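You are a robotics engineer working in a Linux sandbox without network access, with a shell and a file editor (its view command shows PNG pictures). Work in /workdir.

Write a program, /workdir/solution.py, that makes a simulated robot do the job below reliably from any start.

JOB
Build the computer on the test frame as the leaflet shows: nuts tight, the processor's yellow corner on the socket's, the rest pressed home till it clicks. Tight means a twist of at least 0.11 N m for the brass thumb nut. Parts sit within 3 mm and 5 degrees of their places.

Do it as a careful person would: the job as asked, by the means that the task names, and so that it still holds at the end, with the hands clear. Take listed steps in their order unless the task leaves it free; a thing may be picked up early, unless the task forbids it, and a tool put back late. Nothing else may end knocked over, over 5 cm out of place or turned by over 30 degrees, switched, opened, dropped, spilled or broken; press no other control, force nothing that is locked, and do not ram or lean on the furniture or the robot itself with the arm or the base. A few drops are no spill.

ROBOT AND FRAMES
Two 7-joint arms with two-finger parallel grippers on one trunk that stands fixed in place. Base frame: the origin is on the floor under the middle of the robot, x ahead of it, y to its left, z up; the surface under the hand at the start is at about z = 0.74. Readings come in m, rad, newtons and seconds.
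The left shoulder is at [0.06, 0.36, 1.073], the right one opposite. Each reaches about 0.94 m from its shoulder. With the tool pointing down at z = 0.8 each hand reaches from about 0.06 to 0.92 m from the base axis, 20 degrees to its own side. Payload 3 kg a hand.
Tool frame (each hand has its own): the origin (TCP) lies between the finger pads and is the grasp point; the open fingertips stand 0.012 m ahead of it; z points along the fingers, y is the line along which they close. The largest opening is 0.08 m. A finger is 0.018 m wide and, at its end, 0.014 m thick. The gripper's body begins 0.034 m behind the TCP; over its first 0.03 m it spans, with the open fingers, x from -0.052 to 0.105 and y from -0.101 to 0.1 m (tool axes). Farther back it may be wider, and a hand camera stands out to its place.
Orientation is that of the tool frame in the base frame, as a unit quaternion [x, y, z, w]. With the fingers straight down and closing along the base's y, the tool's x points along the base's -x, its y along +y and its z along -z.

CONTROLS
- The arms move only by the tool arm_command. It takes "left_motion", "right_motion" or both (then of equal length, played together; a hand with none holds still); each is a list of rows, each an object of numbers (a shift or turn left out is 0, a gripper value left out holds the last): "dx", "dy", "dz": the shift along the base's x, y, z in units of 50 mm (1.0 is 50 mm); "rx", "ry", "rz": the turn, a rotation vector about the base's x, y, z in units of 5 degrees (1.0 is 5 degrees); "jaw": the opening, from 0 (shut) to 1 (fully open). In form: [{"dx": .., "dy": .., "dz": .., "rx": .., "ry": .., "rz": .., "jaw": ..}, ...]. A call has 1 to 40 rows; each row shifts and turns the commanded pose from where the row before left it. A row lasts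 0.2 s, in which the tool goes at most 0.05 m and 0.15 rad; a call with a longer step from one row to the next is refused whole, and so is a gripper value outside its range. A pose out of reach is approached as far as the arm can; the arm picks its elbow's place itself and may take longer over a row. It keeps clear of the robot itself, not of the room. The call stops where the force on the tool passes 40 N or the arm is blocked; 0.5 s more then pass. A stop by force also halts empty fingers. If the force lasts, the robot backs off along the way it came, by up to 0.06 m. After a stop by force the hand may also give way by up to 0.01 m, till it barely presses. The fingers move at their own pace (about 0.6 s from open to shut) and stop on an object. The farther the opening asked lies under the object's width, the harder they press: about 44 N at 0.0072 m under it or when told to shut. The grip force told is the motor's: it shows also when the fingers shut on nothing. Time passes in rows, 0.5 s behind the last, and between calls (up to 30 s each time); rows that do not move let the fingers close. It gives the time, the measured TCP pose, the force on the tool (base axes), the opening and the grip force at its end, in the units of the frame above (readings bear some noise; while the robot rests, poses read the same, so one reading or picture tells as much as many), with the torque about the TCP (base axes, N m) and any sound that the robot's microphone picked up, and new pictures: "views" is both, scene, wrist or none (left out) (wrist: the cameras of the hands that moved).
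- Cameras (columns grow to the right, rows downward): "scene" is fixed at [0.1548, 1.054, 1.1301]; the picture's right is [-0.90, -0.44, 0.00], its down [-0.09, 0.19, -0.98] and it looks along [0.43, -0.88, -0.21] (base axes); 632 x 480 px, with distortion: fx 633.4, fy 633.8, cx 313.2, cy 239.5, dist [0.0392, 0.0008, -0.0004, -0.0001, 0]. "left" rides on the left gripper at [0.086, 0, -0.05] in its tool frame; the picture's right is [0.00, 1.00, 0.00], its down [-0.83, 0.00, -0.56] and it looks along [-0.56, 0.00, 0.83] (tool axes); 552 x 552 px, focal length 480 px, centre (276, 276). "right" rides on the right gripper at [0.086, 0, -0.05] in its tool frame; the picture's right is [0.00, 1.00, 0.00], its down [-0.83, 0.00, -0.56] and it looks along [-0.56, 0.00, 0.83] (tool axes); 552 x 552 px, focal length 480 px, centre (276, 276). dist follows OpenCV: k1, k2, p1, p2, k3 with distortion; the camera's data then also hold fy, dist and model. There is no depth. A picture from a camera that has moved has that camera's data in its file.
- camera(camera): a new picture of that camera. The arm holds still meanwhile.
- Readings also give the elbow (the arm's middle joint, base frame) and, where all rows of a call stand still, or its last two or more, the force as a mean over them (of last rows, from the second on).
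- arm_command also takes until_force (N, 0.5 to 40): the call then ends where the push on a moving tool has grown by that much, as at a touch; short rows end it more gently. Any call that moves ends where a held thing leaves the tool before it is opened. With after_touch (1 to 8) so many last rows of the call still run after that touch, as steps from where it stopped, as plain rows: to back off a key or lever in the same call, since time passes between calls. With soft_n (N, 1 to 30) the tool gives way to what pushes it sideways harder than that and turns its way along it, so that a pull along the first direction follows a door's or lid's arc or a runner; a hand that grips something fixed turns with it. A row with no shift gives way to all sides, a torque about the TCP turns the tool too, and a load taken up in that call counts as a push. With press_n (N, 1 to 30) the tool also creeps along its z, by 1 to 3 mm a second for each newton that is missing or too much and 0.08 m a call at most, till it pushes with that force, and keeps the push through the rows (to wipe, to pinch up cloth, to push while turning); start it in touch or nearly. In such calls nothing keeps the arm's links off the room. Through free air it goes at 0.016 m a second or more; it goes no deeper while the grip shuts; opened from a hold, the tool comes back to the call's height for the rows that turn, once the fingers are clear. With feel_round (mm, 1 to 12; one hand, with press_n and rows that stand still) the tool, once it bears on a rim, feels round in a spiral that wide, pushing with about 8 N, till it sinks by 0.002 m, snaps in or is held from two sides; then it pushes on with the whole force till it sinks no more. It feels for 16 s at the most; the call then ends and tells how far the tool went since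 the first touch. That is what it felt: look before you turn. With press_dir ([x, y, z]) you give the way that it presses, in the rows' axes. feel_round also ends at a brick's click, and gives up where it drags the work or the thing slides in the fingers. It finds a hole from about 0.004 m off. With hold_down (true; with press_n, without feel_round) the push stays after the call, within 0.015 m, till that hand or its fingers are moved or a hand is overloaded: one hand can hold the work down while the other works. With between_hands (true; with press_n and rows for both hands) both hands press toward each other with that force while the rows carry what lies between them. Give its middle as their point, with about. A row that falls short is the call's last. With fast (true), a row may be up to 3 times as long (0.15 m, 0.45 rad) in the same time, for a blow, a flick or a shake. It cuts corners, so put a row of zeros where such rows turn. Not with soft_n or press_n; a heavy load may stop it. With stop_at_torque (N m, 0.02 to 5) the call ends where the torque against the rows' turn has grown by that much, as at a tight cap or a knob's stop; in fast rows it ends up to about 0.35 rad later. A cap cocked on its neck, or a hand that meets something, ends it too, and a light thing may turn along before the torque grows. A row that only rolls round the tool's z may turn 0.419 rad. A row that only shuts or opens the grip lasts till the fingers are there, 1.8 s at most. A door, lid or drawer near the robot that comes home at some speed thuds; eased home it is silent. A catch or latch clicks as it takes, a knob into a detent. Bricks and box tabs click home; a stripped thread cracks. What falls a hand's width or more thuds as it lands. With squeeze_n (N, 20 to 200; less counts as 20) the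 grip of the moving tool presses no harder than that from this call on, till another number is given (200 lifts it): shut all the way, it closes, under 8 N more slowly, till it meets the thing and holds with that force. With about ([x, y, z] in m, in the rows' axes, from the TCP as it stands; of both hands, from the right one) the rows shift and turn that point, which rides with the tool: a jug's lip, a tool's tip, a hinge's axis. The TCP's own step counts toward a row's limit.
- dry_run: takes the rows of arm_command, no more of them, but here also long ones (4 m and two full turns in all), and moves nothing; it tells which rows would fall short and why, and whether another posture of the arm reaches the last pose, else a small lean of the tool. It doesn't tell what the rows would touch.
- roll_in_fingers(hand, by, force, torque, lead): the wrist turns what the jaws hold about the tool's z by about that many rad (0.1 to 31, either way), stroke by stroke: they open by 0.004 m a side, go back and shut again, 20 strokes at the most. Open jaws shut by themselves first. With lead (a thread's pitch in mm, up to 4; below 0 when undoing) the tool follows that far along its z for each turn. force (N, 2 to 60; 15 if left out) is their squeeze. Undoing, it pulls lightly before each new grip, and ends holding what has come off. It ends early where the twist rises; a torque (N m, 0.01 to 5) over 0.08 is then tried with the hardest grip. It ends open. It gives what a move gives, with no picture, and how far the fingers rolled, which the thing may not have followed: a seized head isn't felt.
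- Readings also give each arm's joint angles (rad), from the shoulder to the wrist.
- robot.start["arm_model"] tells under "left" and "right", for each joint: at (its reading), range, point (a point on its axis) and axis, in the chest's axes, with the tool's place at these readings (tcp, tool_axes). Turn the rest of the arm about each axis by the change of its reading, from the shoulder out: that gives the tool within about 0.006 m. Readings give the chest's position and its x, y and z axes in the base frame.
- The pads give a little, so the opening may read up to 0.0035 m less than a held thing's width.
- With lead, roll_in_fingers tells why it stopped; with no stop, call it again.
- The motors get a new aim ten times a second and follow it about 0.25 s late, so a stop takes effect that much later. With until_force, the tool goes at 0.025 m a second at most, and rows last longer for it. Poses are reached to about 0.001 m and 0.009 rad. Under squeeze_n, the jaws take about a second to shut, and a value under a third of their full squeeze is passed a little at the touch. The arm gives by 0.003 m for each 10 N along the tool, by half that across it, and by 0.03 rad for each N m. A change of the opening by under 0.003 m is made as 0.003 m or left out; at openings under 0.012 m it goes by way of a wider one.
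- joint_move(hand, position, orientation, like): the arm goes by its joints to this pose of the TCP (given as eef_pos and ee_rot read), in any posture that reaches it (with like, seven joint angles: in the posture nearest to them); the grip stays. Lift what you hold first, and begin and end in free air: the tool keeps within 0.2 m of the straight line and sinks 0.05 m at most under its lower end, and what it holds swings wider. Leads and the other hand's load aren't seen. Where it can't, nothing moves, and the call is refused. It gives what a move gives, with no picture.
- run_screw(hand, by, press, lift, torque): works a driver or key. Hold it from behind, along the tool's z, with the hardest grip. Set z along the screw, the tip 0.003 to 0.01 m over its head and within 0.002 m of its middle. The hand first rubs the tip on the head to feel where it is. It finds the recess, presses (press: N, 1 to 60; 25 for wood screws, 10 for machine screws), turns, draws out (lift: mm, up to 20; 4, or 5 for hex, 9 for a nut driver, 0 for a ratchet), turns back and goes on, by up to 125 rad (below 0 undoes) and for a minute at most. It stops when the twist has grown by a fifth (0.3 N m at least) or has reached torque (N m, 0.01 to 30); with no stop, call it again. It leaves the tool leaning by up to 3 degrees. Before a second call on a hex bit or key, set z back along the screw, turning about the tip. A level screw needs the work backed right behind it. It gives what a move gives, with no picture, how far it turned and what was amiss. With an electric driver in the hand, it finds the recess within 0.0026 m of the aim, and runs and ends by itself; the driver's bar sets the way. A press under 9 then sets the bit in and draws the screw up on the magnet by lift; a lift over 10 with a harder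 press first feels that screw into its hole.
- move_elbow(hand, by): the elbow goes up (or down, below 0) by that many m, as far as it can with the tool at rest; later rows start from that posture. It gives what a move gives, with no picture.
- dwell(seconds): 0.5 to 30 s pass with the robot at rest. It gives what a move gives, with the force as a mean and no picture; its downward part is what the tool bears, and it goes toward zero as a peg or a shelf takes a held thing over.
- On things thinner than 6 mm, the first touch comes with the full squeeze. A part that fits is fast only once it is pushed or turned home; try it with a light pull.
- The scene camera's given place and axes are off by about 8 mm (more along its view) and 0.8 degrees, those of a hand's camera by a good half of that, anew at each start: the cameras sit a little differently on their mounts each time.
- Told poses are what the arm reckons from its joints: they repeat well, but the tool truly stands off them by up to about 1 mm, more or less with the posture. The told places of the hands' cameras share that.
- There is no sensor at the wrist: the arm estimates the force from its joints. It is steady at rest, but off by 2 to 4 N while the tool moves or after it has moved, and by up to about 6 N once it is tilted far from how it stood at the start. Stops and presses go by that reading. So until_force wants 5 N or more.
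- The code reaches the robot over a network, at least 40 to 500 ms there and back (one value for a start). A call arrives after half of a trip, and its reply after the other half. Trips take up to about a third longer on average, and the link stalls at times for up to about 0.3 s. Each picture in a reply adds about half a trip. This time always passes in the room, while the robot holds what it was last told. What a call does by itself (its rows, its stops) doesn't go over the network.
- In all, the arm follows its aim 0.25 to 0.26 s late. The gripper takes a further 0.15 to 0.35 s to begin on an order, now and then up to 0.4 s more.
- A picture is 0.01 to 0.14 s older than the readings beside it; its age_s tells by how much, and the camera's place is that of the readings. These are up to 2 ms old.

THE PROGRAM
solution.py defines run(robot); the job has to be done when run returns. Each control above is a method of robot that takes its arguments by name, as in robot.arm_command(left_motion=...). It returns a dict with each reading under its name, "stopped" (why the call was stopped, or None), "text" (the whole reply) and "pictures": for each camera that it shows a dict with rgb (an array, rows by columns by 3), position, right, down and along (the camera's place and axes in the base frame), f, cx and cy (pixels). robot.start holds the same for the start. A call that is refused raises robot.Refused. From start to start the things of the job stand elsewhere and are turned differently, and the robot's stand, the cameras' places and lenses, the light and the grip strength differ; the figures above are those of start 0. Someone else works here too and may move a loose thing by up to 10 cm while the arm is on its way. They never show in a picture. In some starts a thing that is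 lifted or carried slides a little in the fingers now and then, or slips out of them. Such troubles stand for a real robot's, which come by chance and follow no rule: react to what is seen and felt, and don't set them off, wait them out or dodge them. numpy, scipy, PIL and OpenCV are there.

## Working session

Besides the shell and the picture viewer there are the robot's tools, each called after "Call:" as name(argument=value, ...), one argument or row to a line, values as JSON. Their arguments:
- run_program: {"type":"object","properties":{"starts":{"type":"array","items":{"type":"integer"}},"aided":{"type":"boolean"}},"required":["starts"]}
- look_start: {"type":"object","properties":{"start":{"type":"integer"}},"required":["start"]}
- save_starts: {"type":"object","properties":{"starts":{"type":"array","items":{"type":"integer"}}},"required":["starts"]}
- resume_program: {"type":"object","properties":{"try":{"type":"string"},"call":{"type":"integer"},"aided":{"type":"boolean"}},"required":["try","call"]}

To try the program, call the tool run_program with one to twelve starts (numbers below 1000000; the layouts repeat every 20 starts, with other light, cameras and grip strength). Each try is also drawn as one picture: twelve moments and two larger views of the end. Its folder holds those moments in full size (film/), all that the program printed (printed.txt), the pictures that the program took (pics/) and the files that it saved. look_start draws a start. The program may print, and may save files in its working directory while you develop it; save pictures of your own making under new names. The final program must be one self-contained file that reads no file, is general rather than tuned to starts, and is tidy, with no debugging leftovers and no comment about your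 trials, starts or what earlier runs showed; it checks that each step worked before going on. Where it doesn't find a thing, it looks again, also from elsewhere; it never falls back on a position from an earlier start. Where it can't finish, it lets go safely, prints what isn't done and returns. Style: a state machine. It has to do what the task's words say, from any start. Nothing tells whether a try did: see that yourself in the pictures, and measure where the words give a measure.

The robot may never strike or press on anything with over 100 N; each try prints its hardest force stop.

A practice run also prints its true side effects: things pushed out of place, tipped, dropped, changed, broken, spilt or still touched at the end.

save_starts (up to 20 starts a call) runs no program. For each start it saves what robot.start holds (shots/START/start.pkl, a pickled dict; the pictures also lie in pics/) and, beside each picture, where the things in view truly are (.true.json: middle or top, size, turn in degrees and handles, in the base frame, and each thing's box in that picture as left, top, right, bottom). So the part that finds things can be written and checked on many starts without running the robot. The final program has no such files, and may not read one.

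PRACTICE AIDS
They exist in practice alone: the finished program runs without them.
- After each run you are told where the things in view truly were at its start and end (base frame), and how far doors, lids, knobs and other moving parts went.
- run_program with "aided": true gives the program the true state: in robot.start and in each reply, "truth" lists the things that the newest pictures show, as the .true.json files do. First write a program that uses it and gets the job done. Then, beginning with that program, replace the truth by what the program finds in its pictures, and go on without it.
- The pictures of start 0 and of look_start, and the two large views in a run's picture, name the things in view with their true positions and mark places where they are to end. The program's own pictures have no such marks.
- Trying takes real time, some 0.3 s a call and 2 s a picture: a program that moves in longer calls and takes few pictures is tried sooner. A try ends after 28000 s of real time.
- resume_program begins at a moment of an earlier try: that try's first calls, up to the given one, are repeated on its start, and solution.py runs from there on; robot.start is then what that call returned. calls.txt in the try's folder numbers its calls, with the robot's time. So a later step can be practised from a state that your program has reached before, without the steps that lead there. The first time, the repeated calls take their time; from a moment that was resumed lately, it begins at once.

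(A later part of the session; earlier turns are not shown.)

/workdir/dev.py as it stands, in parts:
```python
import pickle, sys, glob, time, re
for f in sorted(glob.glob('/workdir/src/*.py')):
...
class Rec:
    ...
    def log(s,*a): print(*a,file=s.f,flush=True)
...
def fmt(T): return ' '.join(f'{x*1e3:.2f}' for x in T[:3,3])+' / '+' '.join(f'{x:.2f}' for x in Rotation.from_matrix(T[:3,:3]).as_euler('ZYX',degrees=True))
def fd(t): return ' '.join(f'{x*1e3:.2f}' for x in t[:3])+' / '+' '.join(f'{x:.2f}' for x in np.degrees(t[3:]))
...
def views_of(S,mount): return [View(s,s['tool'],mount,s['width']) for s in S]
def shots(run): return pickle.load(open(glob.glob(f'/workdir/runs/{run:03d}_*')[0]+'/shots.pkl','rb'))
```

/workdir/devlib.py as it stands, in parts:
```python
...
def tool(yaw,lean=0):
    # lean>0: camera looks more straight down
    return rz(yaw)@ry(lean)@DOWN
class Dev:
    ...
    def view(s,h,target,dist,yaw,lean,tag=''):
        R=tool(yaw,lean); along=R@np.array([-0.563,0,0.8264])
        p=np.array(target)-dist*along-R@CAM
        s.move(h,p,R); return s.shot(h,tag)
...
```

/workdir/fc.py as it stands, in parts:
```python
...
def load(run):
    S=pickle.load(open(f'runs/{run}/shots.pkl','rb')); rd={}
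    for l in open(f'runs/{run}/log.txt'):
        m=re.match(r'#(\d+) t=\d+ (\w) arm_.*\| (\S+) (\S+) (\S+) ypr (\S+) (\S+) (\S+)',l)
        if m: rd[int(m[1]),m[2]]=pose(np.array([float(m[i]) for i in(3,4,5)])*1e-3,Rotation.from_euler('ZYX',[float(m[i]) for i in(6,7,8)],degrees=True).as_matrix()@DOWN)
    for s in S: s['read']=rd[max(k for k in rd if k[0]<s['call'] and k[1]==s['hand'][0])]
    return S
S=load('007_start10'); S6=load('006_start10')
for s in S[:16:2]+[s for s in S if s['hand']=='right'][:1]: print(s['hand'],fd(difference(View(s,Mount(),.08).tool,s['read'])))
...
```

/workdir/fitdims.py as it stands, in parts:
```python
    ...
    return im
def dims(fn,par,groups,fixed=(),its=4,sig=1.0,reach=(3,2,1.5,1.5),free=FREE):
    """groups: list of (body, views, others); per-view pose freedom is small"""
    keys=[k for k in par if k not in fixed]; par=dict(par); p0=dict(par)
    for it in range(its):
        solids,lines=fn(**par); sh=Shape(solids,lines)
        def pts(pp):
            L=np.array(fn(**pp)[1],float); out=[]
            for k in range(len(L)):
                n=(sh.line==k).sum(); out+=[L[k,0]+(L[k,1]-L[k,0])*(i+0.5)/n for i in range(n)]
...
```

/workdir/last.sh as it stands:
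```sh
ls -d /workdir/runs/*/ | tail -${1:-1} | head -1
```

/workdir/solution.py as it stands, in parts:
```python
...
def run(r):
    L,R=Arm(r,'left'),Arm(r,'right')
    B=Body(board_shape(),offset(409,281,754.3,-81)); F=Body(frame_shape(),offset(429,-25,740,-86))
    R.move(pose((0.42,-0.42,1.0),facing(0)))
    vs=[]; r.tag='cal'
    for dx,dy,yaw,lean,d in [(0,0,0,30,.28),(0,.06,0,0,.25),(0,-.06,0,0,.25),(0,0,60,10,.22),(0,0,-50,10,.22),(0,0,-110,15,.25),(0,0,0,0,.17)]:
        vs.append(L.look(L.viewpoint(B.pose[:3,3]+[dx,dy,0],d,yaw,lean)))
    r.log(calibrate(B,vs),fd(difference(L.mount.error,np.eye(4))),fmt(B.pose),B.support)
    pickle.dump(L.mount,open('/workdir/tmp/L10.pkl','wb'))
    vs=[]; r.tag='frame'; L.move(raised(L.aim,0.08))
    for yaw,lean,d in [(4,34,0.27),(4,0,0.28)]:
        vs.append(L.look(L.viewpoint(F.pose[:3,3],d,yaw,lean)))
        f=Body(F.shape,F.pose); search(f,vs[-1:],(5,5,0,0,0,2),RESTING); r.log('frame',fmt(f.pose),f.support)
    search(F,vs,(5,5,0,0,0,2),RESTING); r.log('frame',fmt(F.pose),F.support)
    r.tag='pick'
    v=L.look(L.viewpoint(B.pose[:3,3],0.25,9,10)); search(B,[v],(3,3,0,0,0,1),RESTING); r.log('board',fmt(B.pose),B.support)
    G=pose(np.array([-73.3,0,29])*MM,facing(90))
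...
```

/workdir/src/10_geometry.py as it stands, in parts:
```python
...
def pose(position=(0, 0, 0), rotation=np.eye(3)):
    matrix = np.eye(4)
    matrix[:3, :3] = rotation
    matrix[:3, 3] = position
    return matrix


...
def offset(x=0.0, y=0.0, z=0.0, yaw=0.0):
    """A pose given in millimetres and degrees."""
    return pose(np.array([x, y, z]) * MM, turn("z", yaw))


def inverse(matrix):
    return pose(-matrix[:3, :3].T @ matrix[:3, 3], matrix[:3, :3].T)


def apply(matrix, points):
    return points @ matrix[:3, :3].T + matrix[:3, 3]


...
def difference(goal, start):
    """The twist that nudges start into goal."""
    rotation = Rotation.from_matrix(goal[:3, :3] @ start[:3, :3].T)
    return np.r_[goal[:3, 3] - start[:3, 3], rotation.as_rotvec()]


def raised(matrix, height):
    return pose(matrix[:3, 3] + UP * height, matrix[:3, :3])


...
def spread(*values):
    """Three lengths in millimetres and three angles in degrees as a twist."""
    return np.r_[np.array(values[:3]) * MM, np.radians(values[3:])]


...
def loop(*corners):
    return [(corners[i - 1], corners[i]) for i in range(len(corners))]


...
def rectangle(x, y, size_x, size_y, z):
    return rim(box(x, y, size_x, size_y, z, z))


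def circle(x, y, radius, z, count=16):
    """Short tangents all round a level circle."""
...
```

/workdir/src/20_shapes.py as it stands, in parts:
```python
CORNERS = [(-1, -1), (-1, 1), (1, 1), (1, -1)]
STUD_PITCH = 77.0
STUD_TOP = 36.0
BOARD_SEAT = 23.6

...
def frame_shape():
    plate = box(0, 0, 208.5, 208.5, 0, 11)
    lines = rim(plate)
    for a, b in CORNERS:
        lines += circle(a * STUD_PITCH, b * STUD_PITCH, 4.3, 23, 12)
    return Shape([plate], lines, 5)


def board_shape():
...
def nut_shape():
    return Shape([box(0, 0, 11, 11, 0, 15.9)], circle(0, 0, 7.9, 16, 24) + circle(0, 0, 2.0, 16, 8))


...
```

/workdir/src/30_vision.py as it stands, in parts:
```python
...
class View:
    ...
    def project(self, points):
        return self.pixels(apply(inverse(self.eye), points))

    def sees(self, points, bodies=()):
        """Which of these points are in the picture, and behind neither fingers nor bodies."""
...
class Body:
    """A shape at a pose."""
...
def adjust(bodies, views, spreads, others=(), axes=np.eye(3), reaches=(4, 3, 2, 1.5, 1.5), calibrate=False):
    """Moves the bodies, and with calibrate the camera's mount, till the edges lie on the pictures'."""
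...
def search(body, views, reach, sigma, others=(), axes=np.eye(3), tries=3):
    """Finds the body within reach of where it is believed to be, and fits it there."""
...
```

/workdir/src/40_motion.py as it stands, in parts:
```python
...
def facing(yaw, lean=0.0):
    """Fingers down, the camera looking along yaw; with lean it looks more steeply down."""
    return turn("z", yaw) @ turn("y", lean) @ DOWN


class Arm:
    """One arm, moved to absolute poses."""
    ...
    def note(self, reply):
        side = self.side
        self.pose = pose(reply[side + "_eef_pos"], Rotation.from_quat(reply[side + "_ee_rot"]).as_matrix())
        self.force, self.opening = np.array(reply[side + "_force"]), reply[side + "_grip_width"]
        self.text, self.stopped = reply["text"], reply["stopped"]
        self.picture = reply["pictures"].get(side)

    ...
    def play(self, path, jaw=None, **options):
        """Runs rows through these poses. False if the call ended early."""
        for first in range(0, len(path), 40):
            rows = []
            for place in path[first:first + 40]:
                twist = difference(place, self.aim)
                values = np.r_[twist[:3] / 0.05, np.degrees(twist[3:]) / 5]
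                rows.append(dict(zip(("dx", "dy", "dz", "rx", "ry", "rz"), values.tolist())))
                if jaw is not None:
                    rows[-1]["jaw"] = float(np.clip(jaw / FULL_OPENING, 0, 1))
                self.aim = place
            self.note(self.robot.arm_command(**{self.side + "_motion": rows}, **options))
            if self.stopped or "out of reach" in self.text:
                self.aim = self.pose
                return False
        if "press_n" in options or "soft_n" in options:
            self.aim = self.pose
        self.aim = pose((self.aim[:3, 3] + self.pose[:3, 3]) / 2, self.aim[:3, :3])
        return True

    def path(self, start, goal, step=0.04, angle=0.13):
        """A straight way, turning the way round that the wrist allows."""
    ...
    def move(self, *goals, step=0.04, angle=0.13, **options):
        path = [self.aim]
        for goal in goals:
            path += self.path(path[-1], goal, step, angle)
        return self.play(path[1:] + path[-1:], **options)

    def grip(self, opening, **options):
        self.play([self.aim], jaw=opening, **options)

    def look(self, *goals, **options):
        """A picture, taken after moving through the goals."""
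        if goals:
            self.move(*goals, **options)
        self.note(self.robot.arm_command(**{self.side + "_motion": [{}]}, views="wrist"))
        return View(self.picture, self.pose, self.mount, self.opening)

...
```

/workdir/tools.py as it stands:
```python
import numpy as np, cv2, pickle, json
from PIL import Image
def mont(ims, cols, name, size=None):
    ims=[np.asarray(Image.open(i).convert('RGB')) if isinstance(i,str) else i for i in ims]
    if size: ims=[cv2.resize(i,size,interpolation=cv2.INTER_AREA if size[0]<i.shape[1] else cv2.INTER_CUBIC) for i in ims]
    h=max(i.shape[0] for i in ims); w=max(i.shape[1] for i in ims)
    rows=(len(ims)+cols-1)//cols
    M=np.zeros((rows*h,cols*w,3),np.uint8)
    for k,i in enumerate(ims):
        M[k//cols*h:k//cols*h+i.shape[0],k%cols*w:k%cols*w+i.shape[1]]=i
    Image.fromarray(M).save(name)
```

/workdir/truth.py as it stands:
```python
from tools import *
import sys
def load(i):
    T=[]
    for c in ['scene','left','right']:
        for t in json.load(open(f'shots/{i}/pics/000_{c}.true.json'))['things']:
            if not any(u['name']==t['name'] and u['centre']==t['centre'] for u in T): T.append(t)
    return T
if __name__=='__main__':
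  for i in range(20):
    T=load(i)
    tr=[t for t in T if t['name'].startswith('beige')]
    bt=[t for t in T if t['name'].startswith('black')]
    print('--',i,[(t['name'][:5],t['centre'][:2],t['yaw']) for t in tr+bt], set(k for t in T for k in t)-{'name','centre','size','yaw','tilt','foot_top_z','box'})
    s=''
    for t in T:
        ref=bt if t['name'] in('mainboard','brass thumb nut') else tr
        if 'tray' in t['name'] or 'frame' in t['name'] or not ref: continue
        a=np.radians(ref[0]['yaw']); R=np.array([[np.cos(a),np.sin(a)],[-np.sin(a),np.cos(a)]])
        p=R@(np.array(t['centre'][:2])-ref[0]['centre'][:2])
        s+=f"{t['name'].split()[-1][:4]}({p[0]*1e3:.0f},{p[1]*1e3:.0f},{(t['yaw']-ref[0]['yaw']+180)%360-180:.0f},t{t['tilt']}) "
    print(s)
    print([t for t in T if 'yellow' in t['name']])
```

View /workdir/tmp/a.png

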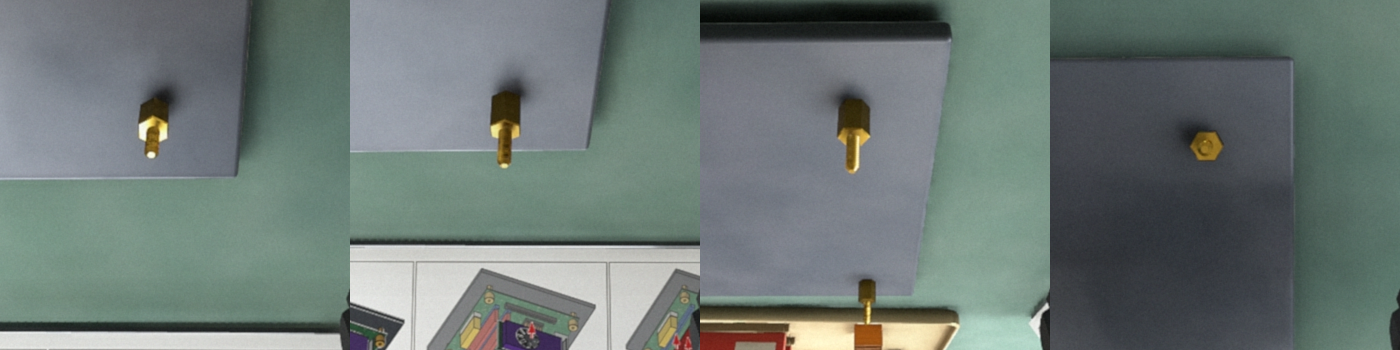

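```bash
cd /workdir && cat > fd.py <<'EOF'
from dev import *
from tools import *
def draw(view,bodies,zoom=2,crop=None,others=(),at=None):
    im=cv2.resize(view.rgb,None,fx=zoom,fy=zoom,interpolation=cv2.INTER_CUBIC); allp=[]
    for b in bodies:
        P=apply(b.pose,b.shape.points); s=view.sees(P,list(bodies)+list(others)); u=(view.project(P[s])+0.5)*zoom-0.5; allp.append(u)
        for x,y in u: cv2.circle(im,(int(round(x*16)),int(round(y*16))),14,(255,0,255),-1,cv2.LINE_AA,4)
    if crop:
        u=np.concatenate(allp); c=((u.min(0)+u.max(0))/2).astype(int) if len(u) else np.array([276*zoom]*2)
        if at is not None: c=((view.project(np.array([at]))[0]+.5)*zoom).astype(int)
        c=np.clip(c,crop//2,552*zoom-crop//2); im=im[c[1]-crop//2:c[1]+crop//2,c[0]-crop//2:c[0]+crop//2]
    return im
src=open('/workdir/fitdims.py').read(); exec(src[src.index('def dims'):])
EOF
cat > fc2.py <<'EOF'
from fd import *
src=open('fc.py').read(); exec(src[src.index('import pickle'):src.index("S=load")])
S=load('007_start10'); m=pickle.load(open('tmp/L10.pkl','rb'))
for s in S: s['tool']=s['read']
S8=shots(8)
V=views_of(S[7:15]+S8[7:9],m); BV=views_of(S[:7]+S8[:7],m)
B=Body(board_shape(),offset(409.4,281.4,754.5,-80.7)); adjust([B],BV,[FREE],calibrate=True); print(fd(difference(m.error,np.eye(4))),fmt(B.pose))
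F=Body(frame_shape(),offset(429.3,-25,740,-85.5))
def frame(w,top,w2,bot,p,r,h,r2):
    plate=box(0,0,w,w,bot,top); lines=rim(plate)+rim(box(0,0,w2,w2,bot,bot))
    S=[plate]
    for a,b in CORNERS:
        hexa=[(a*p+r*np.cos(t),b*p+r*np.sin(t),h) for t in np.arange(6)*np.pi/3+ROT]; lines+=loop(*hexa)
        S+=[box(a*p,b*p,r2*2,r2*2,h,36)]
    return S,lines
for ROT in(0,np.pi/2):
  for top,bot in[(12,6),(10,4),(7,1)]:
    par=dict(w=209,top=top,w2=210,bot=bot,p=77,r=4.6,h=24,r2=1.6); F.pose=offset(429.3,-25,740,-85.5)
    par,st=dims(frame,par,[(F,V,[])],fixed=('r2',),free=spread(1,1,0.01,.05,.05,1),sig=2,its=6); print(fmt(F.pose))
EOF
python3 fc2.py
```

```text
5.06 2.24 -1.94 / 0.10 -0.41 -0.03 409.41 281.50 754.77 / -80.76 0.14 -0.08
w=208.09(±0.19) top=11.66(±0.22) w2=210.41(±0.19) bot=5.01(±0.25) p=76.92 r=4.84 h=23.43(±0.27) | support [0.51]
429.59 -25.31 739.99 / -85.57 -0.04 0.00
w=208.13(±0.19) top=11.59(±0.22) w2=210.16(±0.20) bot=4.57(±0.26) p=76.99 r=4.77 h=24.09(±0.31) | support [0.51]
429.59 -25.31 740.00 / -85.58 -0.03 0.00
w=207.79(±0.19) top=10.66(±0.23) w2=209.76(±0.20) bot=3.29(±0.28) p=77.07 r=4.90 h=24.67(±0.32) | support [0.49]
429.53 -24.88 740.01 / -85.56 0.14 -0.06
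w=208.10(±0.19) top=11.65(±0.22) w2=210.42(±0.19) bot=4.99(±0.25) p=76.89 r=4.69 h=23.54(±0.26) | support [0.52]
429.58 -25.32 739.99 / -85.57 -0.03 0.01
w=208.20(±0.19) top=11.49(±0.23) w2=210.20(±0.20) bot=4.00(±0.27) p=77.28 r=4.76 h=23.45(±0.28) | support [0.51]
429.63 -25.22 740.00 / -85.57 -0.09 -0.01
w=207.91(±0.19) top=10.48(±0.24) w2=209.87(±0.21) bot=3.06(±0.29) p=77.00 r=4.83 h=24.22(±0.30) | support [0.45]
429.55 -24.86 740.01 / -85.56 0.13 -0.04
```

```bash
cd /workdir && python3 - <<'EOF'
s=open('src/20_shapes.py').read()
s=s.replace("""    plate = box(0, 0, 208.5, 208.5, 0, 11)
    lines = rim(plate)
    for a, b in CORNERS:
        lines += circle(a * STUD_PITCH, b * STUD_PITCH, 4.3, 23, 12)""","""    plate = box(0, 0, 210.2, 210.2, 4.7, 10.5)
    lines = rectangle(0, 0, 208.2, 208.2, 11.7) + rim(plate, 0)
    for a, b in CORNERS:
        lines += circle(a * STUD_PITCH, b * STUD_PITCH, 4.45, 24, 12)""").replace("BOARD_SEAT = 23.6","BOARD_SEAT = 25.6")
open('src/20_shapes.py','w').write(s)
EOF
cat > solution.py <<'EOF'
import sys; sys.path.insert(0,'/workdir')
from dev import *
def fine(arm,goal,pts=np.zeros((1,3)),tol=0.4e-3,tries=6):
    for i in range(tries):
        e=apply(goal,pts)-apply(arm.pose,pts); m=np.linalg.norm(e[:,:2],axis=1).max()
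        if m<tol: break
        arm.move(goal)
    arm.robot.log('   fine',i,fd(difference(goal,arm.pose)),round(m*1e3,2))
@main
def run(r):
    r.start['pictures'].setdefault('right',r.start['pictures']['left'])
    L=Arm(r,'left'); L.mount=pickle.load(open('/workdir/tmp/L10.pkl','rb'))
    B=Body(board_shape(),offset(429.25,-25.02,765.3,-85.52))
    N=Body(nut_shape(),offset(549,228,744))
    ROUND=spread(30,30,.5,.1,.1,.01)
    v=L.look(raised(L.aim,.03),pose((.549,.228,.83),facing(0)),jaw=0.036); search(N,[v],(4,4,0,0,0,0),ROUND); r.log('nut',fmt(N.pose),N.support)
    g=pose(N.pose[:3,3]+UP*0.0205,facing(0))
    L.move(raised(g,.012),step=.02); v=L.look(); search(N,[v],(2,2,0,0,0,0),ROUND); r.log('nut',fmt(N.pose),N.support)
    g=pose(N.pose[:3,3]+UP*0.0205,facing(0)); L.move(g,step=.01); fine(L,g); L.grip(0); v=L.look()
    search(N,[v],(2,2,0,0,0,0),ROUND); H=inverse(v.tool)@N.pose; r.log('inhand',fmt(H),N.support)
    stud=B.pose@offset(77,77,0); top=pose(stud[:3,3],np.eye(3))@inverse(H); top=pose(top[:3,3],facing(0))
    v=L.look(raised(L.aim,.08),raised(top,.06),raised(top,.014)); N.pose=v.tool@H
    search(N,[v],(2,2,0,0,0,0),ROUND); H=inverse(v.tool)@N.pose; r.log('inhand',fmt(H),N.support)
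    search(B,[v],(2,2,0,0,0,0),spread(2,2,.5,.1,.1,.1),[N]); r.log('board',fmt(B.pose),B.support)
    stud=B.pose@offset(77,77,0); top=pose(stud[:3,3]-facing(0)@H[:3,3],facing(0))
    fine(L,raised(top,.013))
    for i in range(14):
        ok=L.move(raised(top,0.012-0.001*i),until_force=6)
        r.log('   rel',fd(difference(L.pose,top)))
        if not ok: break
    L.look()
    for k in range(2):
        rep=r.roll_in_fingers(hand='left',by=10,force=15,torque=0.14,lead=0.7); L.note(rep); L.aim=L.pose; r.log('   rel',fd(difference(L.pose,top))); L.look()
EOF
```

```text
(no output)
```

Call:
resume_program(
  try="runs/008_start10",
  call=47,
)

```text
start 10: the program ran to its end; ended at 162 s after 26 calls; force stops 0; side effects: none; picture: runs/009_start10/film.png
truly, at the start (base frame, m): test frame middle [0.429, -0.025, 0.758], turned -86.0 degrees; mainboard middle [0.409, 0.281, 0.77], turned -81.0 degrees; processor middle [0.355, -0.324, 0.755], turned -88.0 degrees; brass thumb nut middle [0.523, 0.391, 0.752], turned -81.0 degrees; brass thumb nut middle [0.532, 0.337, 0.752], turned -81.0 degrees; brass thumb nut middle [0.541, 0.282, 0.752], turned -81.0 degrees; brass thumb nut middle [0.549, 0.228, 0.752], turned -81.0 degrees; processor heat sink middle [0.359, -0.399, 0.762], turned -88.0 degrees; processor fan middle [0.449, -0.397, 0.751], turned -88.0 degrees; copper chipset cooler middle [0.518, -0.224, 0.752], turned -88.0 degrees; yellow power module middle [0.419, -0.294, 0.75], turned 101.0 degrees; red memory module middle [0.388, -0.218, 0.761], turned -88.0 degrees; red memory module middle [0.389, -0.258, 0.761], turned -88.0 degrees; purple graphics card middle [0.55, -0.354, 0.78], turned -88.0 degrees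; black mainboard tray middle [0.436, 0.306, 0.746], turned -81.0 degrees; computer leaflet middle [0.723, 0.019, 0.873], turned -86.0 degrees
truly, at the end (base frame, m): test frame middle [0.429, -0.025, 0.758], turned -86.0 degrees; mainboard middle [0.428, -0.025, 0.781], turned -86.0 degrees; processor middle [0.355, -0.324, 0.755], turned -88.0 degrees; brass thumb nut middle [0.523, 0.391, 0.752], turned -81.0 degrees; brass thumb nut middle [0.532, 0.337, 0.752], turned -81.0 degrees; brass thumb nut middle [0.511, -0.096, 0.776], turned -134.0 degrees; processor heat sink middle [0.359, -0.399, 0.762], turned -88.0 degrees; processor fan middle [0.449, -0.397, 0.751], turned -88.0 degrees; copper chipset cooler middle [0.518, -0.224, 0.752], turned -88.0 degrees; yellow power module middle [0.419, -0.294, 0.75], turned 101.0 degrees; red memory module middle [0.388, -0.218, 0.761], turned -88.0 degrees; red memory module middle [0.389, -0.258, 0.761], turned -88.0 degrees; purple graphics card middle [0.55, -0.354, 0.78], turned -88.0 degrees; beige component tray middle [0.446, -0.312, 0.749], turned -88.0 degrees; computer leaflet middle [0.723, 0.019, 0.873], turned -86.0 degrees; black mainboard tray middle [0.436, 0.306, 0.746], turned -81.0 degrees
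```

```bash
cd /workdir && grep -v ' shot ' $(./last.sh)log.txt | cut -c1-400
```

```text
#1 t=69 l arm_ motion=10 | 549.3 228.3 829.4 ypr 0.1 -0.2 -0.1 F [0.6, -0.7, 0.6] T [0.17, 0.05, -0.08] w 36.0/0
nut 549.48 228.25 743.83 / 0.00 0.00 -0.00 0.5680813451900186
#3 t=71 l arm_ motion=4 | 549.7 227.2 776.4 ypr 0.1 -0.2 -0.1 F [-0.1, -0.9, -0.4] T [0.2, 0.05, -0.04] w 36.0/0
nut 550.21 227.91 743.37 / 0.00 0.02 0.00 0.45912139932595886
#5 t=73 l arm_ motion=3 | 550.4 227.4 764.3 ypr 0.1 -0.2 -0.1 F [0.3, -0.7, -0.7] T [0.2, 0.16, 0.04] w 36.0/0
#6 t=74 l arm_ motion=2 | 550.6 227.9 763.9 ypr 0.1 -0.2 -0.2 F [-0.5, -2.2, 1.0] T [0.18, 0.09, -0.04] w 36.5/1
   fine 1 -0.39 0.01 -0.03 / 0.23 0.23 -0.11 0.39
#7 t=76 l arm_ motion=1 | 550.6 227.9 763.8 ypr 0.1 -0.2 -0.2 F [0.0, -0.4, -0.9] T [0.09, 0.17, -0.09] w 15.1/26
inhand -0.43 -0.11 20.93 / -179.89 -0.26 -179.77 0.693209127982639
#9 t=80 l arm_ motion=14 | 511.2 -94.9 801.1 ypr 0.1 -0.2 -0.2 F [0.8, 0.1, 0.0] T [-0.08, 0.04, -0.02] w 15.1/26
inhand -0.77 -0.15 21.14 / -179.89 -0.27 -179.77 0.5582717014909064
board 428.87 -24.87 765.33 / -85.48 0.03 -0.07 0.44108727238769907
#11 t=82 l arm_ motion=2 | 511.2 -94.9 799.4 ypr 0.1 -0.2 -0.2 F [0.7, 0.0, -0.1] T [-0.11, 0.09, -0.01] w 15.1/26
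#12 t=82 l arm_ motion=2 | 511.0 -95.7 799.5 ypr 0.1 -0.2 -0.2 F [0.2, 0.3, -0.1] T [-0.05, -0.01, 0.03] w 14.8/26
   fine 2 -0.07 0.28 -0.16 / 0.23 0.23 -0.11 0.29
#13 t=83 l arm_ motion=2 _force=6 | 511.0 -95.6 798.3 ypr 0.1 -0.2 -0.2 F [0.3, 0.5, -0.4] T [0.12, 0.12, -0.01] w 14.8/26
   rel 0.07 -0.18 11.96 / -0.23 -0.23 0.11
#14 t=84 l arm_ motion=2 _force=6 | 511.1 -95.8 797.4 ypr 0.1 -0.2 -0.2 F [0.1, 0.6, -0.4] T [0.01, 0.09, 0.07] w 14.8/26
   rel 0.17 -0.38 11.06 / -0.23 -0.23 0.11
#15 t=85 l arm_ motion=2 _force=6 | 511.3 -94.7 796.1 ypr 0.1 -0.2 -0.2 F [-0.3, 0.2, -0.3] T [-0.07, 0.03, -0.05] w 14.8/26
   rel 0.37 0.72 9.76 / -0.23 -0.23 0.11
#16 t=86 l arm_ motion=2 _force=6 | 511.2 -95.8 796.0 ypr 0.1 -0.3 -0.2 F [0.4, 0.5, 1.4] T [-0.14, 0.05, -0.07] w 14.8/26
   rel 0.27 -0.38 9.66 / -0.23 -0.34 0.11
#17 t=87 l arm_ motion=2 _force=6 | 510.7 -95.8 796.0 ypr 0.1 -0.3 -0.2 F [0.7, 0.8, 4.0] T [-0.05, 0.04, -0.08] w 14.8/26
   rel -0.23 -0.38 9.66 / -0.23 -0.34 0.11
#18 t=88 l arm_ motion=2 _force=6 | 510.8 -95.8 795.9 ypr 0.0 -0.3 -0.3 F [-1.8, 1.0, 8.3] T [-0.05, 0.1, -0.07] w 14.8/26
   rel -0.13 -0.38 9.56 / -0.34 -0.34 0.00
#19 t=89 l arm_ motion=2 _force=6 | 511.0 -95.9 795.9 ypr 0.1 -0.3 -0.3 F [-2.8, 1.9, 12.1] T [-0.02, 0.1, -0.07] w 14.8/26
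   rel 0.07 -0.48 9.56 / -0.34 -0.34 0.11
#20 t=90 l arm_ motion=2 _force=6 | 510.9 -96.1 795.5 ypr 0.1 -0.3 -0.3 F [-2.0, 1.7, 14.4] T [-0.03, 0.13, -0.08] w 14.8/26
   rel -0.03 -0.68 9.16 / -0.34 -0.34 0.11
#21 t=91 l arm_ motion=2 _force=6 | 510.8 -95.4 787.7 ypr 0.1 -0.2 -0.2 F [0.1, -1.1, -1.4] T [0.04, -0.03, 0.05] w 14.2/26 stopped in row 2 (left hand): the force on the tool changed by as much as was asked; the commanded pose now lies on the row's line, as far along as the tool got
   rel -0.13 0.02 1.36 / -0.23 -0.23 0.11
#23 t=122 l roll by=10 force=15 torque=0.14 lead=0.7 | 511.7 -95.7 786.7 ypr 146.6 -0.0 0.4 F [0.7, -0.5, -0.9] T [0.12, 0.27, -0.13] w 24.4/0 fingers rolled: 10.001 strokes: 4
   rel 0.77 -0.28 0.36 / 0.15 0.46 146.64
#25 t=161 l roll by=10 force=15 torque=0.14 lead=0.7 | 511.2 -95.5 785.5 ypr 113.5 -0.1 0.5 F [-0.1, -0.5, -0.1] T [0.08, -0.04, -0.11] w 24.4/0 fingers rolled: 10.001 strokes: 4
   rel 0.27 -0.08 -0.84 / 0.41 0.41 113.51
```

```bash
cd /workdir && python3 -c "
from fd import *
S=shots(9); m=pickle.load(open('tmp/L10.pkl','rb')); V=views_of(S,m)
for v in V[4:]:
    N=Body(nut_shape(),offset(511,-95.4,770)); search(N,[v],(1.5,1.5,8,0,0,0),spread(1,1,5,.1,.1,.01)); print(fmt(N.pose),N.support)
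mont([cv2.resize(s['rgb'][200:440,156:396],None,fx=1.4,fy=1.4) for s in S[2:]],5,'tmp/a.png')
"
```

```text
512.22 -95.57 769.80 / 0.00 0.01 0.00 0.3270676612616466
508.92 -93.64 767.23 / 0.00 -0.01 -0.01 0.6454929966320755
510.58 -93.51 766.42 / 0.00 -0.00 -0.01 0.5529250158171859
```

View /workdir/tmp/a.png

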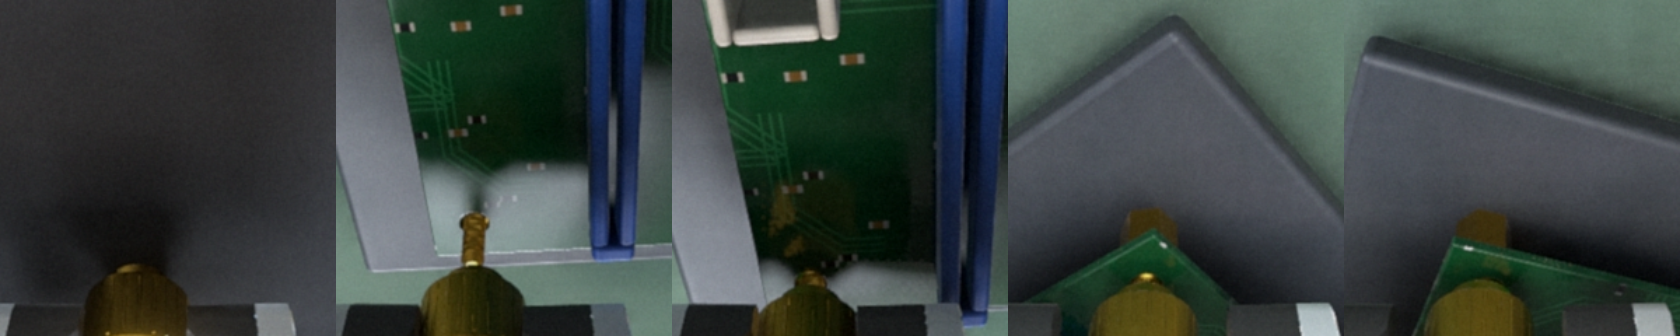

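```bash
cd /workdir && python3 -c "
from fd import *
S=shots(9)
mont([cv2.resize(s['rgb'][312:552,156:396],None,fx=1.4,fy=1.4) for s in S[2:]],5,'tmp/a.png')
"
```

```text
(no output)
```

View /workdir/tmp/a.png

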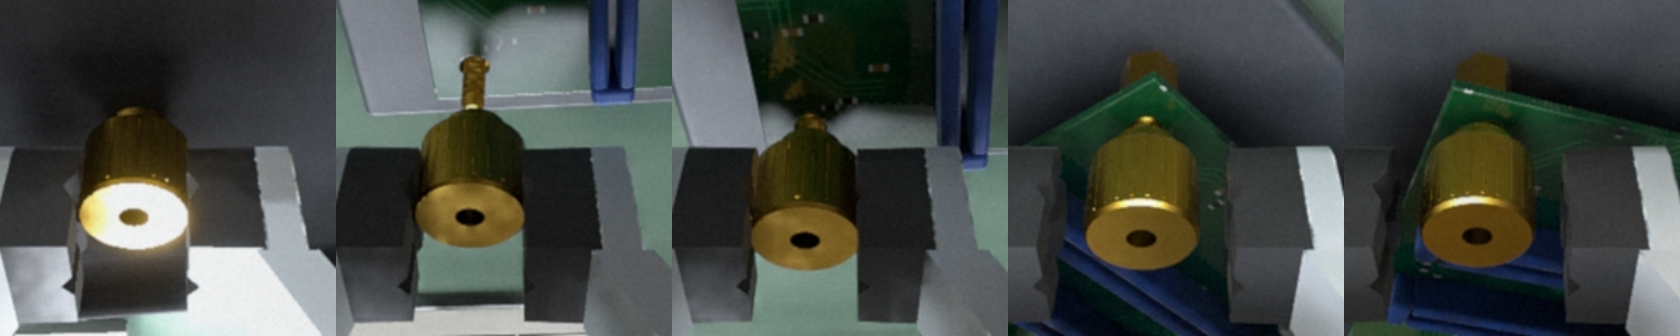

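```bash
cd /workdir && python3 - <<'EOF'
s=open('src/40_motion.py').read()
s=s.replace('''        self.aim = pose((self.aim[:3, 3] + self.pose[:3, 3]) / 2, self.aim[:3, :3])
''','''        elif np.linalg.norm(self.force) < 5 and not options:
            self.aim = pose((self.aim[:3, 3] + self.pose[:3, 3]) / 2, self.aim[:3, :3])
''')
open('src/40_motion.py','w').write(s)
from truth import *
import numpy as np
for i in range(20):
    T=load(i); l=[t for t in T if 'leaflet' in t['name']][0]; f=[t for t in T if 'frame' in t['name']][0]
    a=np.radians(l['yaw']+90); n=np.array([np.cos(a),np.sin(a)]); b=np.radians(f['yaw']); R=np.array([[np.cos(b),-np.sin(b)],[np.sin(b),np.cos(b)]])
    st=[np.array(f['centre'][:2])+R@np.array([x,y])*.077 for x in(-1,1) for y in(-1,1)]
    print(i,f['centre'][:2],f['yaw'],l['yaw'],l['size'] if i==0 else '',l['tilt'],round(min((np.array(l['centre'][:2])-s)@n for s in st),3),end=' | ')
EOF
cat > solution.py <<'EOF'
import sys; sys.path.insert(0,'/workdir')
from dev import *
def fine(arm,goal,pts=np.zeros((1,3)),tol=0.4e-3,tries=6):
    for i in range(tries):
        e=apply(goal,pts)-apply(arm.pose,pts); m=np.linalg.norm(e[:,:2],axis=1).max()
        if m<tol: break
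        arm.move(goal)
    arm.robot.log('   fine',i,fd(difference(goal,arm.pose)),round(m*1e3,2))
@main
def run(r):
  L=Arm(r,'left'); L.mount=pickle.load(open('/workdir/tmp/L10.pkl','rb'))
  B=Body(board_shape(),offset(429.25,-25.02,765.3,-85.52))
  for (x,y),(a,b),off in [((549,228),(1,1),0),((541,282),(1,-1),0.7),((532,337),(-1,1),1.3),((523,391),(-1,-1),0)]:
    N=Body(nut_shape(),offset(x,y,744))
    ROUND=spread(30,30,.5,.1,.1,.01)
    L.move(raised(L.aim,.05),jaw=0.036)
    v=L.look(pose((x*MM,y*MM,.85),facing(0)),pose((x*MM,y*MM,.79),facing(0))); search(N,[v],(4,4,0,0,0,0),ROUND); r.log('nut',fmt(N.pose),N.support)
    g=pose(N.pose[:3,3]+UP*0.0205,facing(0)); L.move(g,step=.01); fine(L,g); L.grip(0); v=L.look()
    search(N,[v],(2,2,0,0,0,0),ROUND); H=inverse(v.tool)@N.pose; r.log('inhand',fmt(H),N.support)
    stud=B.pose@offset(77*a,77*b,0); top=pose(stud[:3,3]-facing(0)@H[:3,3],facing(0))
    v=L.look(raised(L.aim,.08),raised(top,.06),raised(top,.014)); N.pose=v.tool@H
    search(N,[v],(2,2,0,0,0,0),ROUND); H=inverse(v.tool)@N.pose; r.log('inhand',fmt(H),N.support)
    b2=Body(B.shape,B.pose); search(b2,[v],(2,2,0,0,0,0),spread(2,2,.5,.1,.1,.1),[N]); r.log('board',fmt(b2.pose),b2.support)
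    top=pose(stud[:3,3]-facing(0)@H[:3,3],facing(0))
    fine(L,offset(off,0,0)@raised(top,.012))
    L.play([L.aim]*3,press_n=7,feel_round=2); r.log('   rel',fd(difference(L.pose,top)))
    L.look()
    for k in range(4):
        rep=r.roll_in_fingers(hand='left',by=31,force=15,torque=0.14,lead=0.7); L.note(rep); L.aim=L.pose; r.log('   rel',fd(difference(L.pose,top))); L.look()
        if 'stop' in rep['text'].lower(): break
    r.log(rep['text'][-400:])
EOF
```

```text
Traceback (most recent call last):
  File "<stdin>", line 10, in <module>
IndexError: list index out of range
```

Call:
resume_program(
  try="runs/008_start10",
  call=47,
)

```text
start 10: the program ran to its end; ended at 767 s after 81 calls; force stops 0; side effects: none; picture: runs/010_start10/film.png
truly, at the start (base frame, m): test frame middle [0.429, -0.025, 0.758], turned -86.0 degrees; mainboard middle [0.409, 0.281, 0.77], turned -81.0 degrees; processor middle [0.355, -0.324, 0.755], turned -88.0 degrees; brass thumb nut middle [0.523, 0.391, 0.752], turned -81.0 degrees; brass thumb nut middle [0.532, 0.337, 0.752], turned -81.0 degrees; brass thumb nut middle [0.541, 0.282, 0.752], turned -81.0 degrees; brass thumb nut middle [0.549, 0.228, 0.752], turned -81.0 degrees; processor heat sink middle [0.359, -0.399, 0.762], turned -88.0 degrees; processor fan middle [0.449, -0.397, 0.751], turned -88.0 degrees; copper chipset cooler middle [0.518, -0.224, 0.752], turned -88.0 degrees; yellow power module middle [0.419, -0.294, 0.75], turned 101.0 degrees; red memory module middle [0.388, -0.218, 0.761], turned -88.0 degrees; red memory module middle [0.389, -0.258, 0.761], turned -88.0 degrees; purple graphics card middle [0.55, -0.354, 0.78], turned -88.0 degrees; black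 mainboard tray middle [0.436, 0.306, 0.746], turned -81.0 degrees; computer leaflet middle [0.723, 0.019, 0.873], turned -86.0 degrees
truly, at the end (base frame, m): test frame middle [0.426, -0.023, 0.758], turned -86.0 degrees; mainboard middle [0.426, -0.024, 0.781], turned -86.0 degrees; processor middle [0.355, -0.324, 0.755], turned -88.0 degrees; brass thumb nut middle [0.343, 0.047, 0.774], turned -110.0 degrees; brass thumb nut middle [0.497, 0.059, 0.774], turned -104.0 degrees; brass thumb nut middle [0.355, -0.106, 0.774], turned -112.0 degrees; brass thumb nut middle [0.509, -0.094, 0.774], turned -109.0 degrees; processor heat sink middle [0.359, -0.399, 0.762], turned -88.0 degrees; processor fan middle [0.449, -0.397, 0.751], turned -88.0 degrees; copper chipset cooler middle [0.518, -0.224, 0.752], turned -88.0 degrees; yellow power module middle [0.419, -0.294, 0.75], turned 101.0 degrees; red memory module middle [0.388, -0.218, 0.761], turned -88.0 degrees; red memory module middle [0.389, -0.258, 0.761], turned -88.0 degrees; purple graphics card middle [0.55, -0.354, 0.78], turned -88.0 degrees; black mainboard tray middle [0.436, 0.306, 0.746], turned -81.0 degrees; beige component tray middle [0.446, -0.312, 0.749], turned -88.0 degrees
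```

```bash
cd /workdir && grep -v ' shot ' $(./last.sh)log.txt | grep -v 'arm_ motion=[0-9]* |' | cut -c1-420
```

```text
nut 549.81 228.21 743.81 / 0.00 0.01 0.00 0.4350878826743387
   fine 2 -0.29 0.01 0.01 / 0.11 0.11 0.23 0.29
inhand -0.47 -0.25 20.79 / 179.77 -0.14 -180.00 0.5375178641445625
inhand -0.86 -0.23 20.95 / 179.77 -0.14 -180.00 0.4887234589525303
board 429.21 -24.70 765.15 / -85.50 0.01 -0.06 0.39066282286731674
   fine 1 0.17 -0.24 -0.05 / 0.00 0.11 0.23 0.29
#12 t=88 l arm_ motion=3 ress_n=7 _round=2 | 511.7 -95.4 790.2 ypr -0.9 -0.3 0.0 F [1.5, 0.7, -0.9] T [0.05, 0.08, 0.02] w 14.8/26 the left tool went since the first touch: [0.0, 0.0, -0.0001] stopped in row 3 (left hand): it sank and bears again, or is held from two sides; the commanded pose is now the measured one
   rel 0.53 0.14 3.95 / 0.00 -0.34 -0.92
#14 t=150 l roll by=31 force=15 torque=0.14 lead=0.7 | 511.3 -95.5 788.7 ypr 88.7 0.6 -0.2 F [0.4, 0.9, -1.5] T [-0.04, 0.0, 0.01] w 24.4/0 fingers rolled: 20.42 strokes: 7
   rel 0.13 0.04 2.45 / -0.63 0.25 88.70
#16 t=229 l roll by=31 force=15 torque=0.14 lead=0.7 | 511.6 -95.5 786.2 ypr -178.6 0.2 0.1 F [0.7, -0.8, -0.2] T [0.08, 0.05, -0.22] w 24.4/0 fingers rolled: 17.802 strokes: 8 stopped: the twist at the wrist rose to the torque asked for
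   rel 0.43 0.04 -0.05 / 0.36 -0.18 -178.62
38]
right_wrist_torque: [0.16, -0.09, 0.13]
right_grip_width: 0.08
right_grip_force: 0.1
right_joint angles: [0.003, -0.476, -0.173, 2.74, -0.103, 0.874, -0.084]
right_elbow: [-0.0132, -0.374, 1.391]
chest position: [-0.0001, 0.0001, 1.0729]
chest axes: [[1.0, 0.0, 0.0], [0.0, 1.0, 0.0], [0.0, 0.0, 1.0]]
fingers rolled: 17.802
strokes: 8
stopped: the twist at the wrist rose to the torque asked for
nut 541.01 282.47 743.60 / 0.00 0.01 0.00 0.47471532625947127
   fine 3 -0.39 -0.03 -0.00 / 0.11 0.00 0.11 0.39
inhand -0.49 -0.15 20.95 / 179.89 -0.02 -179.89 0.6264257483089734
inhand -0.99 -0.21 21.28 / 179.89 -0.04 -179.89 0.4967931968016769
board 428.19 -24.57 765.07 / -85.58 0.04 0.01 0.3362549049285506
   fine 5 0.01 0.01 -0.12 / 0.11 0.00 0.11 0.02
#34 t=266 l arm_ motion=3 ress_n=7 _round=2 | 358.5 -107.0 789.5 ypr -1.7 0.1 0.1 F [-0.2, 1.5, 0.2] T [0.01, 0.06, -0.13] w 14.8/26 the left tool went since the first touch: [0.0002, 0.0, -0.0008] stopped in row 3 (left hand): it sank and bears again, or is held from two sides; the commanded pose is now the measured one
   rel 0.99 0.59 2.92 / 0.11 0.11 -1.72
#36 t=330 l roll by=31 force=15 torque=0.14 lead=0.7 | 357.0 -106.4 787.4 ypr 68.0 0.1 -0.6 F [0.3, -1.2, -0.5] T [0.17, 0.02, 0.0] w 24.4/0 fingers rolled: 20.769 strokes: 7
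   rel -0.51 1.19 0.82 / -0.61 -0.24 67.98
#38 t=409 l roll by=31 force=15 torque=0.14 lead=0.7 | 355.6 -105.9 786.6 ypr 177.8 -0.3 0.4 F [0.3, -0.8, 0.1] T [0.29, 0.12, -0.03] w 24.4/0 fingers rolled: 17.82 strokes: 8 stopped: the twist at the wrist rose to the torque asked for
   rel -1.91 1.69 0.02 / 0.53 0.53 177.82
66]
right_wrist_torque: [-0.07, -0.04, 0.18]
right_grip_width: 0.08
right_grip_force: 0.1
right_joint angles: [0.003, -0.476, -0.173, 2.74, -0.103, 0.874, -0.084]
right_elbow: [-0.0132, -0.374, 1.391]
chest position: [-0.0001, 0.0001, 1.0729]
chest axes: [[1.0, 0.0, 0.0], [0.0, 1.0, 0.0], [0.0, 0.0, 1.0]]
fingers rolled: 17.82
strokes: 8
stopped: the twist at the wrist rose to the torque asked for
nut 532.28 336.59 743.63 / -0.00 0.01 -0.00 0.46102936930760213
   fine 2 0.18 -0.01 -0.07 / -0.23 0.11 0.11 0.18
inhand -0.93 -0.25 20.79 / 179.89 -0.13 179.77 0.7142605534353165
inhand -1.36 -0.33 21.05 / 179.89 -0.14 179.77 0.5426977016143941
board 429.28 -25.46 765.24 / -85.56 -0.01 0.04 0.3208339299479743
   fine 1 -0.26 -0.02 -0.05 / -0.23 0.11 0.11 0.26
#51 t=442 l arm_ motion=3 ress_n=7 _round=2 | 500.5 57.9 789.0 ypr -1.3 0.1 0.2 F [0.4, -0.6, -0.8] T [0.16, 0.31, 0.0] w 14.8/27 the left tool went since the first touch: [0.0006, 0.0, -0.0011] stopped in row 3 (left hand): it sank and bears again, or is held from two sides; the commanded pose is now the measured one
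   rel 1.86 -0.18 2.65 / 0.23 0.11 -1.26
#53 t=506 l roll by=31 force=15 torque=0.14 lead=0.7 | 498.7 57.6 787.4 ypr 98.5 0.1 -0.7 F [1.3, -1.4, -0.3] T [0.21, 0.29, -0.02] w 24.4/0 fingers rolled: 20.246 strokes: 7
   rel 0.06 -0.48 1.05 / -0.65 -0.52 98.51
#55 t=566 l roll by=31 force=15 torque=0.14 lead=0.7 | 498.4 58.5 785.2 ypr 98.5 -0.0 0.2 F [0.8, -1.8, -0.6] T [0.23, 0.06, -0.16] w 24.4/0 fingers rolled: 15.708 strokes: 6
   rel -0.24 0.42 -1.15 / 0.13 0.13 98.51
#57 t=591 l roll by=31 force=15 torque=0.14 lead=0.7 | 498.0 58.3 785.5 ypr -172.0 0.2 0.0 F [0.5, -1.1, -0.2] T [0.17, 0.21, -0.01] w 24.4/0 fingers rolled: 2.199 strokes: 3 stopped: the twist at the wrist rose to the torque asked for
   rel -0.64 0.22 -0.85 / 0.34 -0.00 -171.98
1.22]
right_wrist_torque: [0.03, -0.3, 0.02]
right_grip_width: 0.08
right_grip_force: 0.0
right_joint angles: [0.002, -0.476, -0.171, 2.74, -0.103, 0.874, -0.084]
right_elbow: [-0.0132, -0.374, 1.391]
chest position: [-0.0001, 0.0001, 1.0729]
chest axes: [[1.0, 0.0, 0.0], [0.0, 1.0, 0.0], [0.0, 0.0, 1.0]]
fingers rolled: 2.199
strokes: 3
stopped: the twist at the wrist rose to the torque asked for
nut 523.49 390.97 743.61 / 0.00 0.01 0.00 0.40981384267475895
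   fine 5 0.29 -0.33 0.11 / 0.00 0.23 -0.34 0.64
inhand -1.25 -0.24 20.63 / -179.66 -0.25 180.00 0.6933122411953411
inhand -1.85 -0.27 21.03 / -179.66 -0.27 180.00 0.6629051605684837
board 428.05 -24.15 765.96 / -85.52 0.01 -0.00 0.40836671111064504
   fine 1 0.12 0.20 0.13 / 0.00 0.23 -0.34 0.23
#74 t=617 l arm_ motion=3 ress_n=7 _round=2 | 344.8 47.4 789.7 ypr 0.2 -0.2 -0.0 F [0.2, -0.6, -0.7] T [0.09, 0.1, 0.05] w 14.8/26 the left tool went since the first touch: [-0.0001, 0.0014, -0.0059] stopped in row 3 (left hand): it sank and bears again, or is held from two sides; the commanded pose is now the measured one
   rel 0.18 1.40 3.37 / 0.00 -0.23 0.23
#76 t=681 l roll by=31 force=15 torque=0.14 lead=0.7 | 343.9 47.8 788.4 ypr 69.9 0.4 -0.2 F [1.6, -0.9, -0.5] T [0.24, 0.15, -0.05] w 24.4/0 fingers rolled: 20.769 strokes: 7
   rel -0.72 1.80 2.07 / -0.37 0.24 69.89
#78 t=742 l roll by=31 force=15 torque=0.14 lead=0.7 | 343.6 47.7 786.0 ypr 79.9 0.3 -0.0 F [1.0, -1.1, -0.2] T [0.19, 0.28, -0.02] w 24.4/0 fingers rolled: 15.533 strokes: 6
   rel -1.02 1.70 -0.33 / -0.25 0.25 79.86
#80 t=766 l roll by=31 force=15 torque=0.14 lead=0.7 | 343.4 47.5 786.3 ypr -178.9 -0.1 -0.0 F [0.2, -2.8, 0.4] T [0.34, 0.05, -0.21] w 24.4/0 fingers rolled: 2.199 strokes: 3 stopped: the twist at the wrist rose to the torque asked for
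   rel -1.22 1.50 -0.03 / -0.18 -0.00 -178.85
.71]
right_wrist_torque: [0.15, -0.15, 0.06]
right_grip_width: 0.08
right_grip_force: 0.0
right_joint angles: [0.002, -0.476, -0.171, 2.74, -0.103, 0.874, -0.086]
right_elbow: [-0.0132, -0.374, 1.391]
chest position: [-0.0001, 0.0001, 1.0729]
chest axes: [[1.0, 0.0, 0.0], [0.0, 1.0, 0.0], [0.0, 0.0, 1.0]]
fingers rolled: 2.199
strokes: 3
stopped: the twist at the wrist rose to the torque asked for
```

```bash
cd /workdir && tail -2 runs/010_start10/calls.txt; cat > solution.py <<'EOF'
import sys; sys.path.insert(0,'/workdir')
from dev import *
@main
def run(r):
  L=Arm(r,'left'); L.mount=pickle.load(open('/workdir/tmp/L10.pkl','rb'))
  def show():
    L.look(); r.log([(t['name'][:5],t['yaw'],t['centre']) for t in r.truth if 'frame' in t['name'] or ('nut' in t['name'] and abs(t['centre'][0]-.343)<.01)])
  show(); r.log([t for t in r.truth if 'nut' in t['name']][:1])
  for tq in (0.14,0.18,0.22,0.3,0.45,0.8):
    rep=r.roll_in_fingers(hand='left',by=2,force=15,torque=tq,lead=0.7); L.note(rep); L.aim=L.pose; show()
EOF
```

```text
127 766.3 s roll_in_fingers
128 767.0 s arm_command
```

Call:
resume_program(
  try="runs/010_start10",
  call=128,
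  aided=true,
)

```text
start 10: the program ran to its end; ended at 888 s after 13 calls; force stops 0; side effects: none; picture: runs/011_start10/film.png
truly, at the start (base frame, m): test frame middle [0.429, -0.025, 0.758], turned -86.0 degrees; mainboard middle [0.409, 0.281, 0.77], turned -81.0 degrees; processor middle [0.355, -0.324, 0.755], turned -88.0 degrees; brass thumb nut middle [0.523, 0.391, 0.752], turned -81.0 degrees; brass thumb nut middle [0.532, 0.337, 0.752], turned -81.0 degrees; brass thumb nut middle [0.541, 0.282, 0.752], turned -81.0 degrees; brass thumb nut middle [0.549, 0.228, 0.752], turned -81.0 degrees; processor heat sink middle [0.359, -0.399, 0.762], turned -88.0 degrees; processor fan middle [0.449, -0.397, 0.751], turned -88.0 degrees; copper chipset cooler middle [0.518, -0.224, 0.752], turned -88.0 degrees; yellow power module middle [0.419, -0.294, 0.75], turned 101.0 degrees; red memory module middle [0.388, -0.218, 0.761], turned -88.0 degrees; red memory module middle [0.389, -0.258, 0.761], turned -88.0 degrees; purple graphics card middle [0.55, -0.354, 0.78], turned -88.0 degrees; black mainboard tray middle [0.436, 0.306, 0.746], turned -81.0 degrees; computer leaflet middle [0.723, 0.019, 0.873], turned -86.0 degrees
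truly, at the end (base frame, m): test frame middle [0.426, -0.023, 0.758], turned -86.0 degrees; mainboard middle [0.426, -0.023, 0.781], turned -86.0 degrees; processor middle [0.355, -0.324, 0.755], turned -88.0 degrees; brass thumb nut middle [0.344, 0.048, 0.774], turned -118.0 degrees; brass thumb nut middle [0.497, 0.059, 0.774], turned -104.0 degrees; brass thumb nut middle [0.355, -0.105, 0.774], turned -112.0 degrees; brass thumb nut middle [0.509, -0.094, 0.774], turned -110.0 degrees; processor heat sink middle [0.359, -0.399, 0.762], turned -88.0 degrees; processor fan middle [0.449, -0.397, 0.751], turned -88.0 degrees; copper chipset cooler middle [0.518, -0.224, 0.752], turned -88.0 degrees; yellow power module middle [0.419, -0.294, 0.75], turned 101.0 degrees; red memory module middle [0.388, -0.218, 0.761], turned -88.0 degrees; red memory module middle [0.389, -0.258, 0.761], turned -88.0 degrees; purple graphics card middle [0.55, -0.354, 0.78], turned -88.0 degrees; black mainboard tray middle [0.436, 0.306, 0.746], turned -81.0 degrees; beige component tray middle [0.446, -0.312, 0.749], turned -88.0 degrees
```

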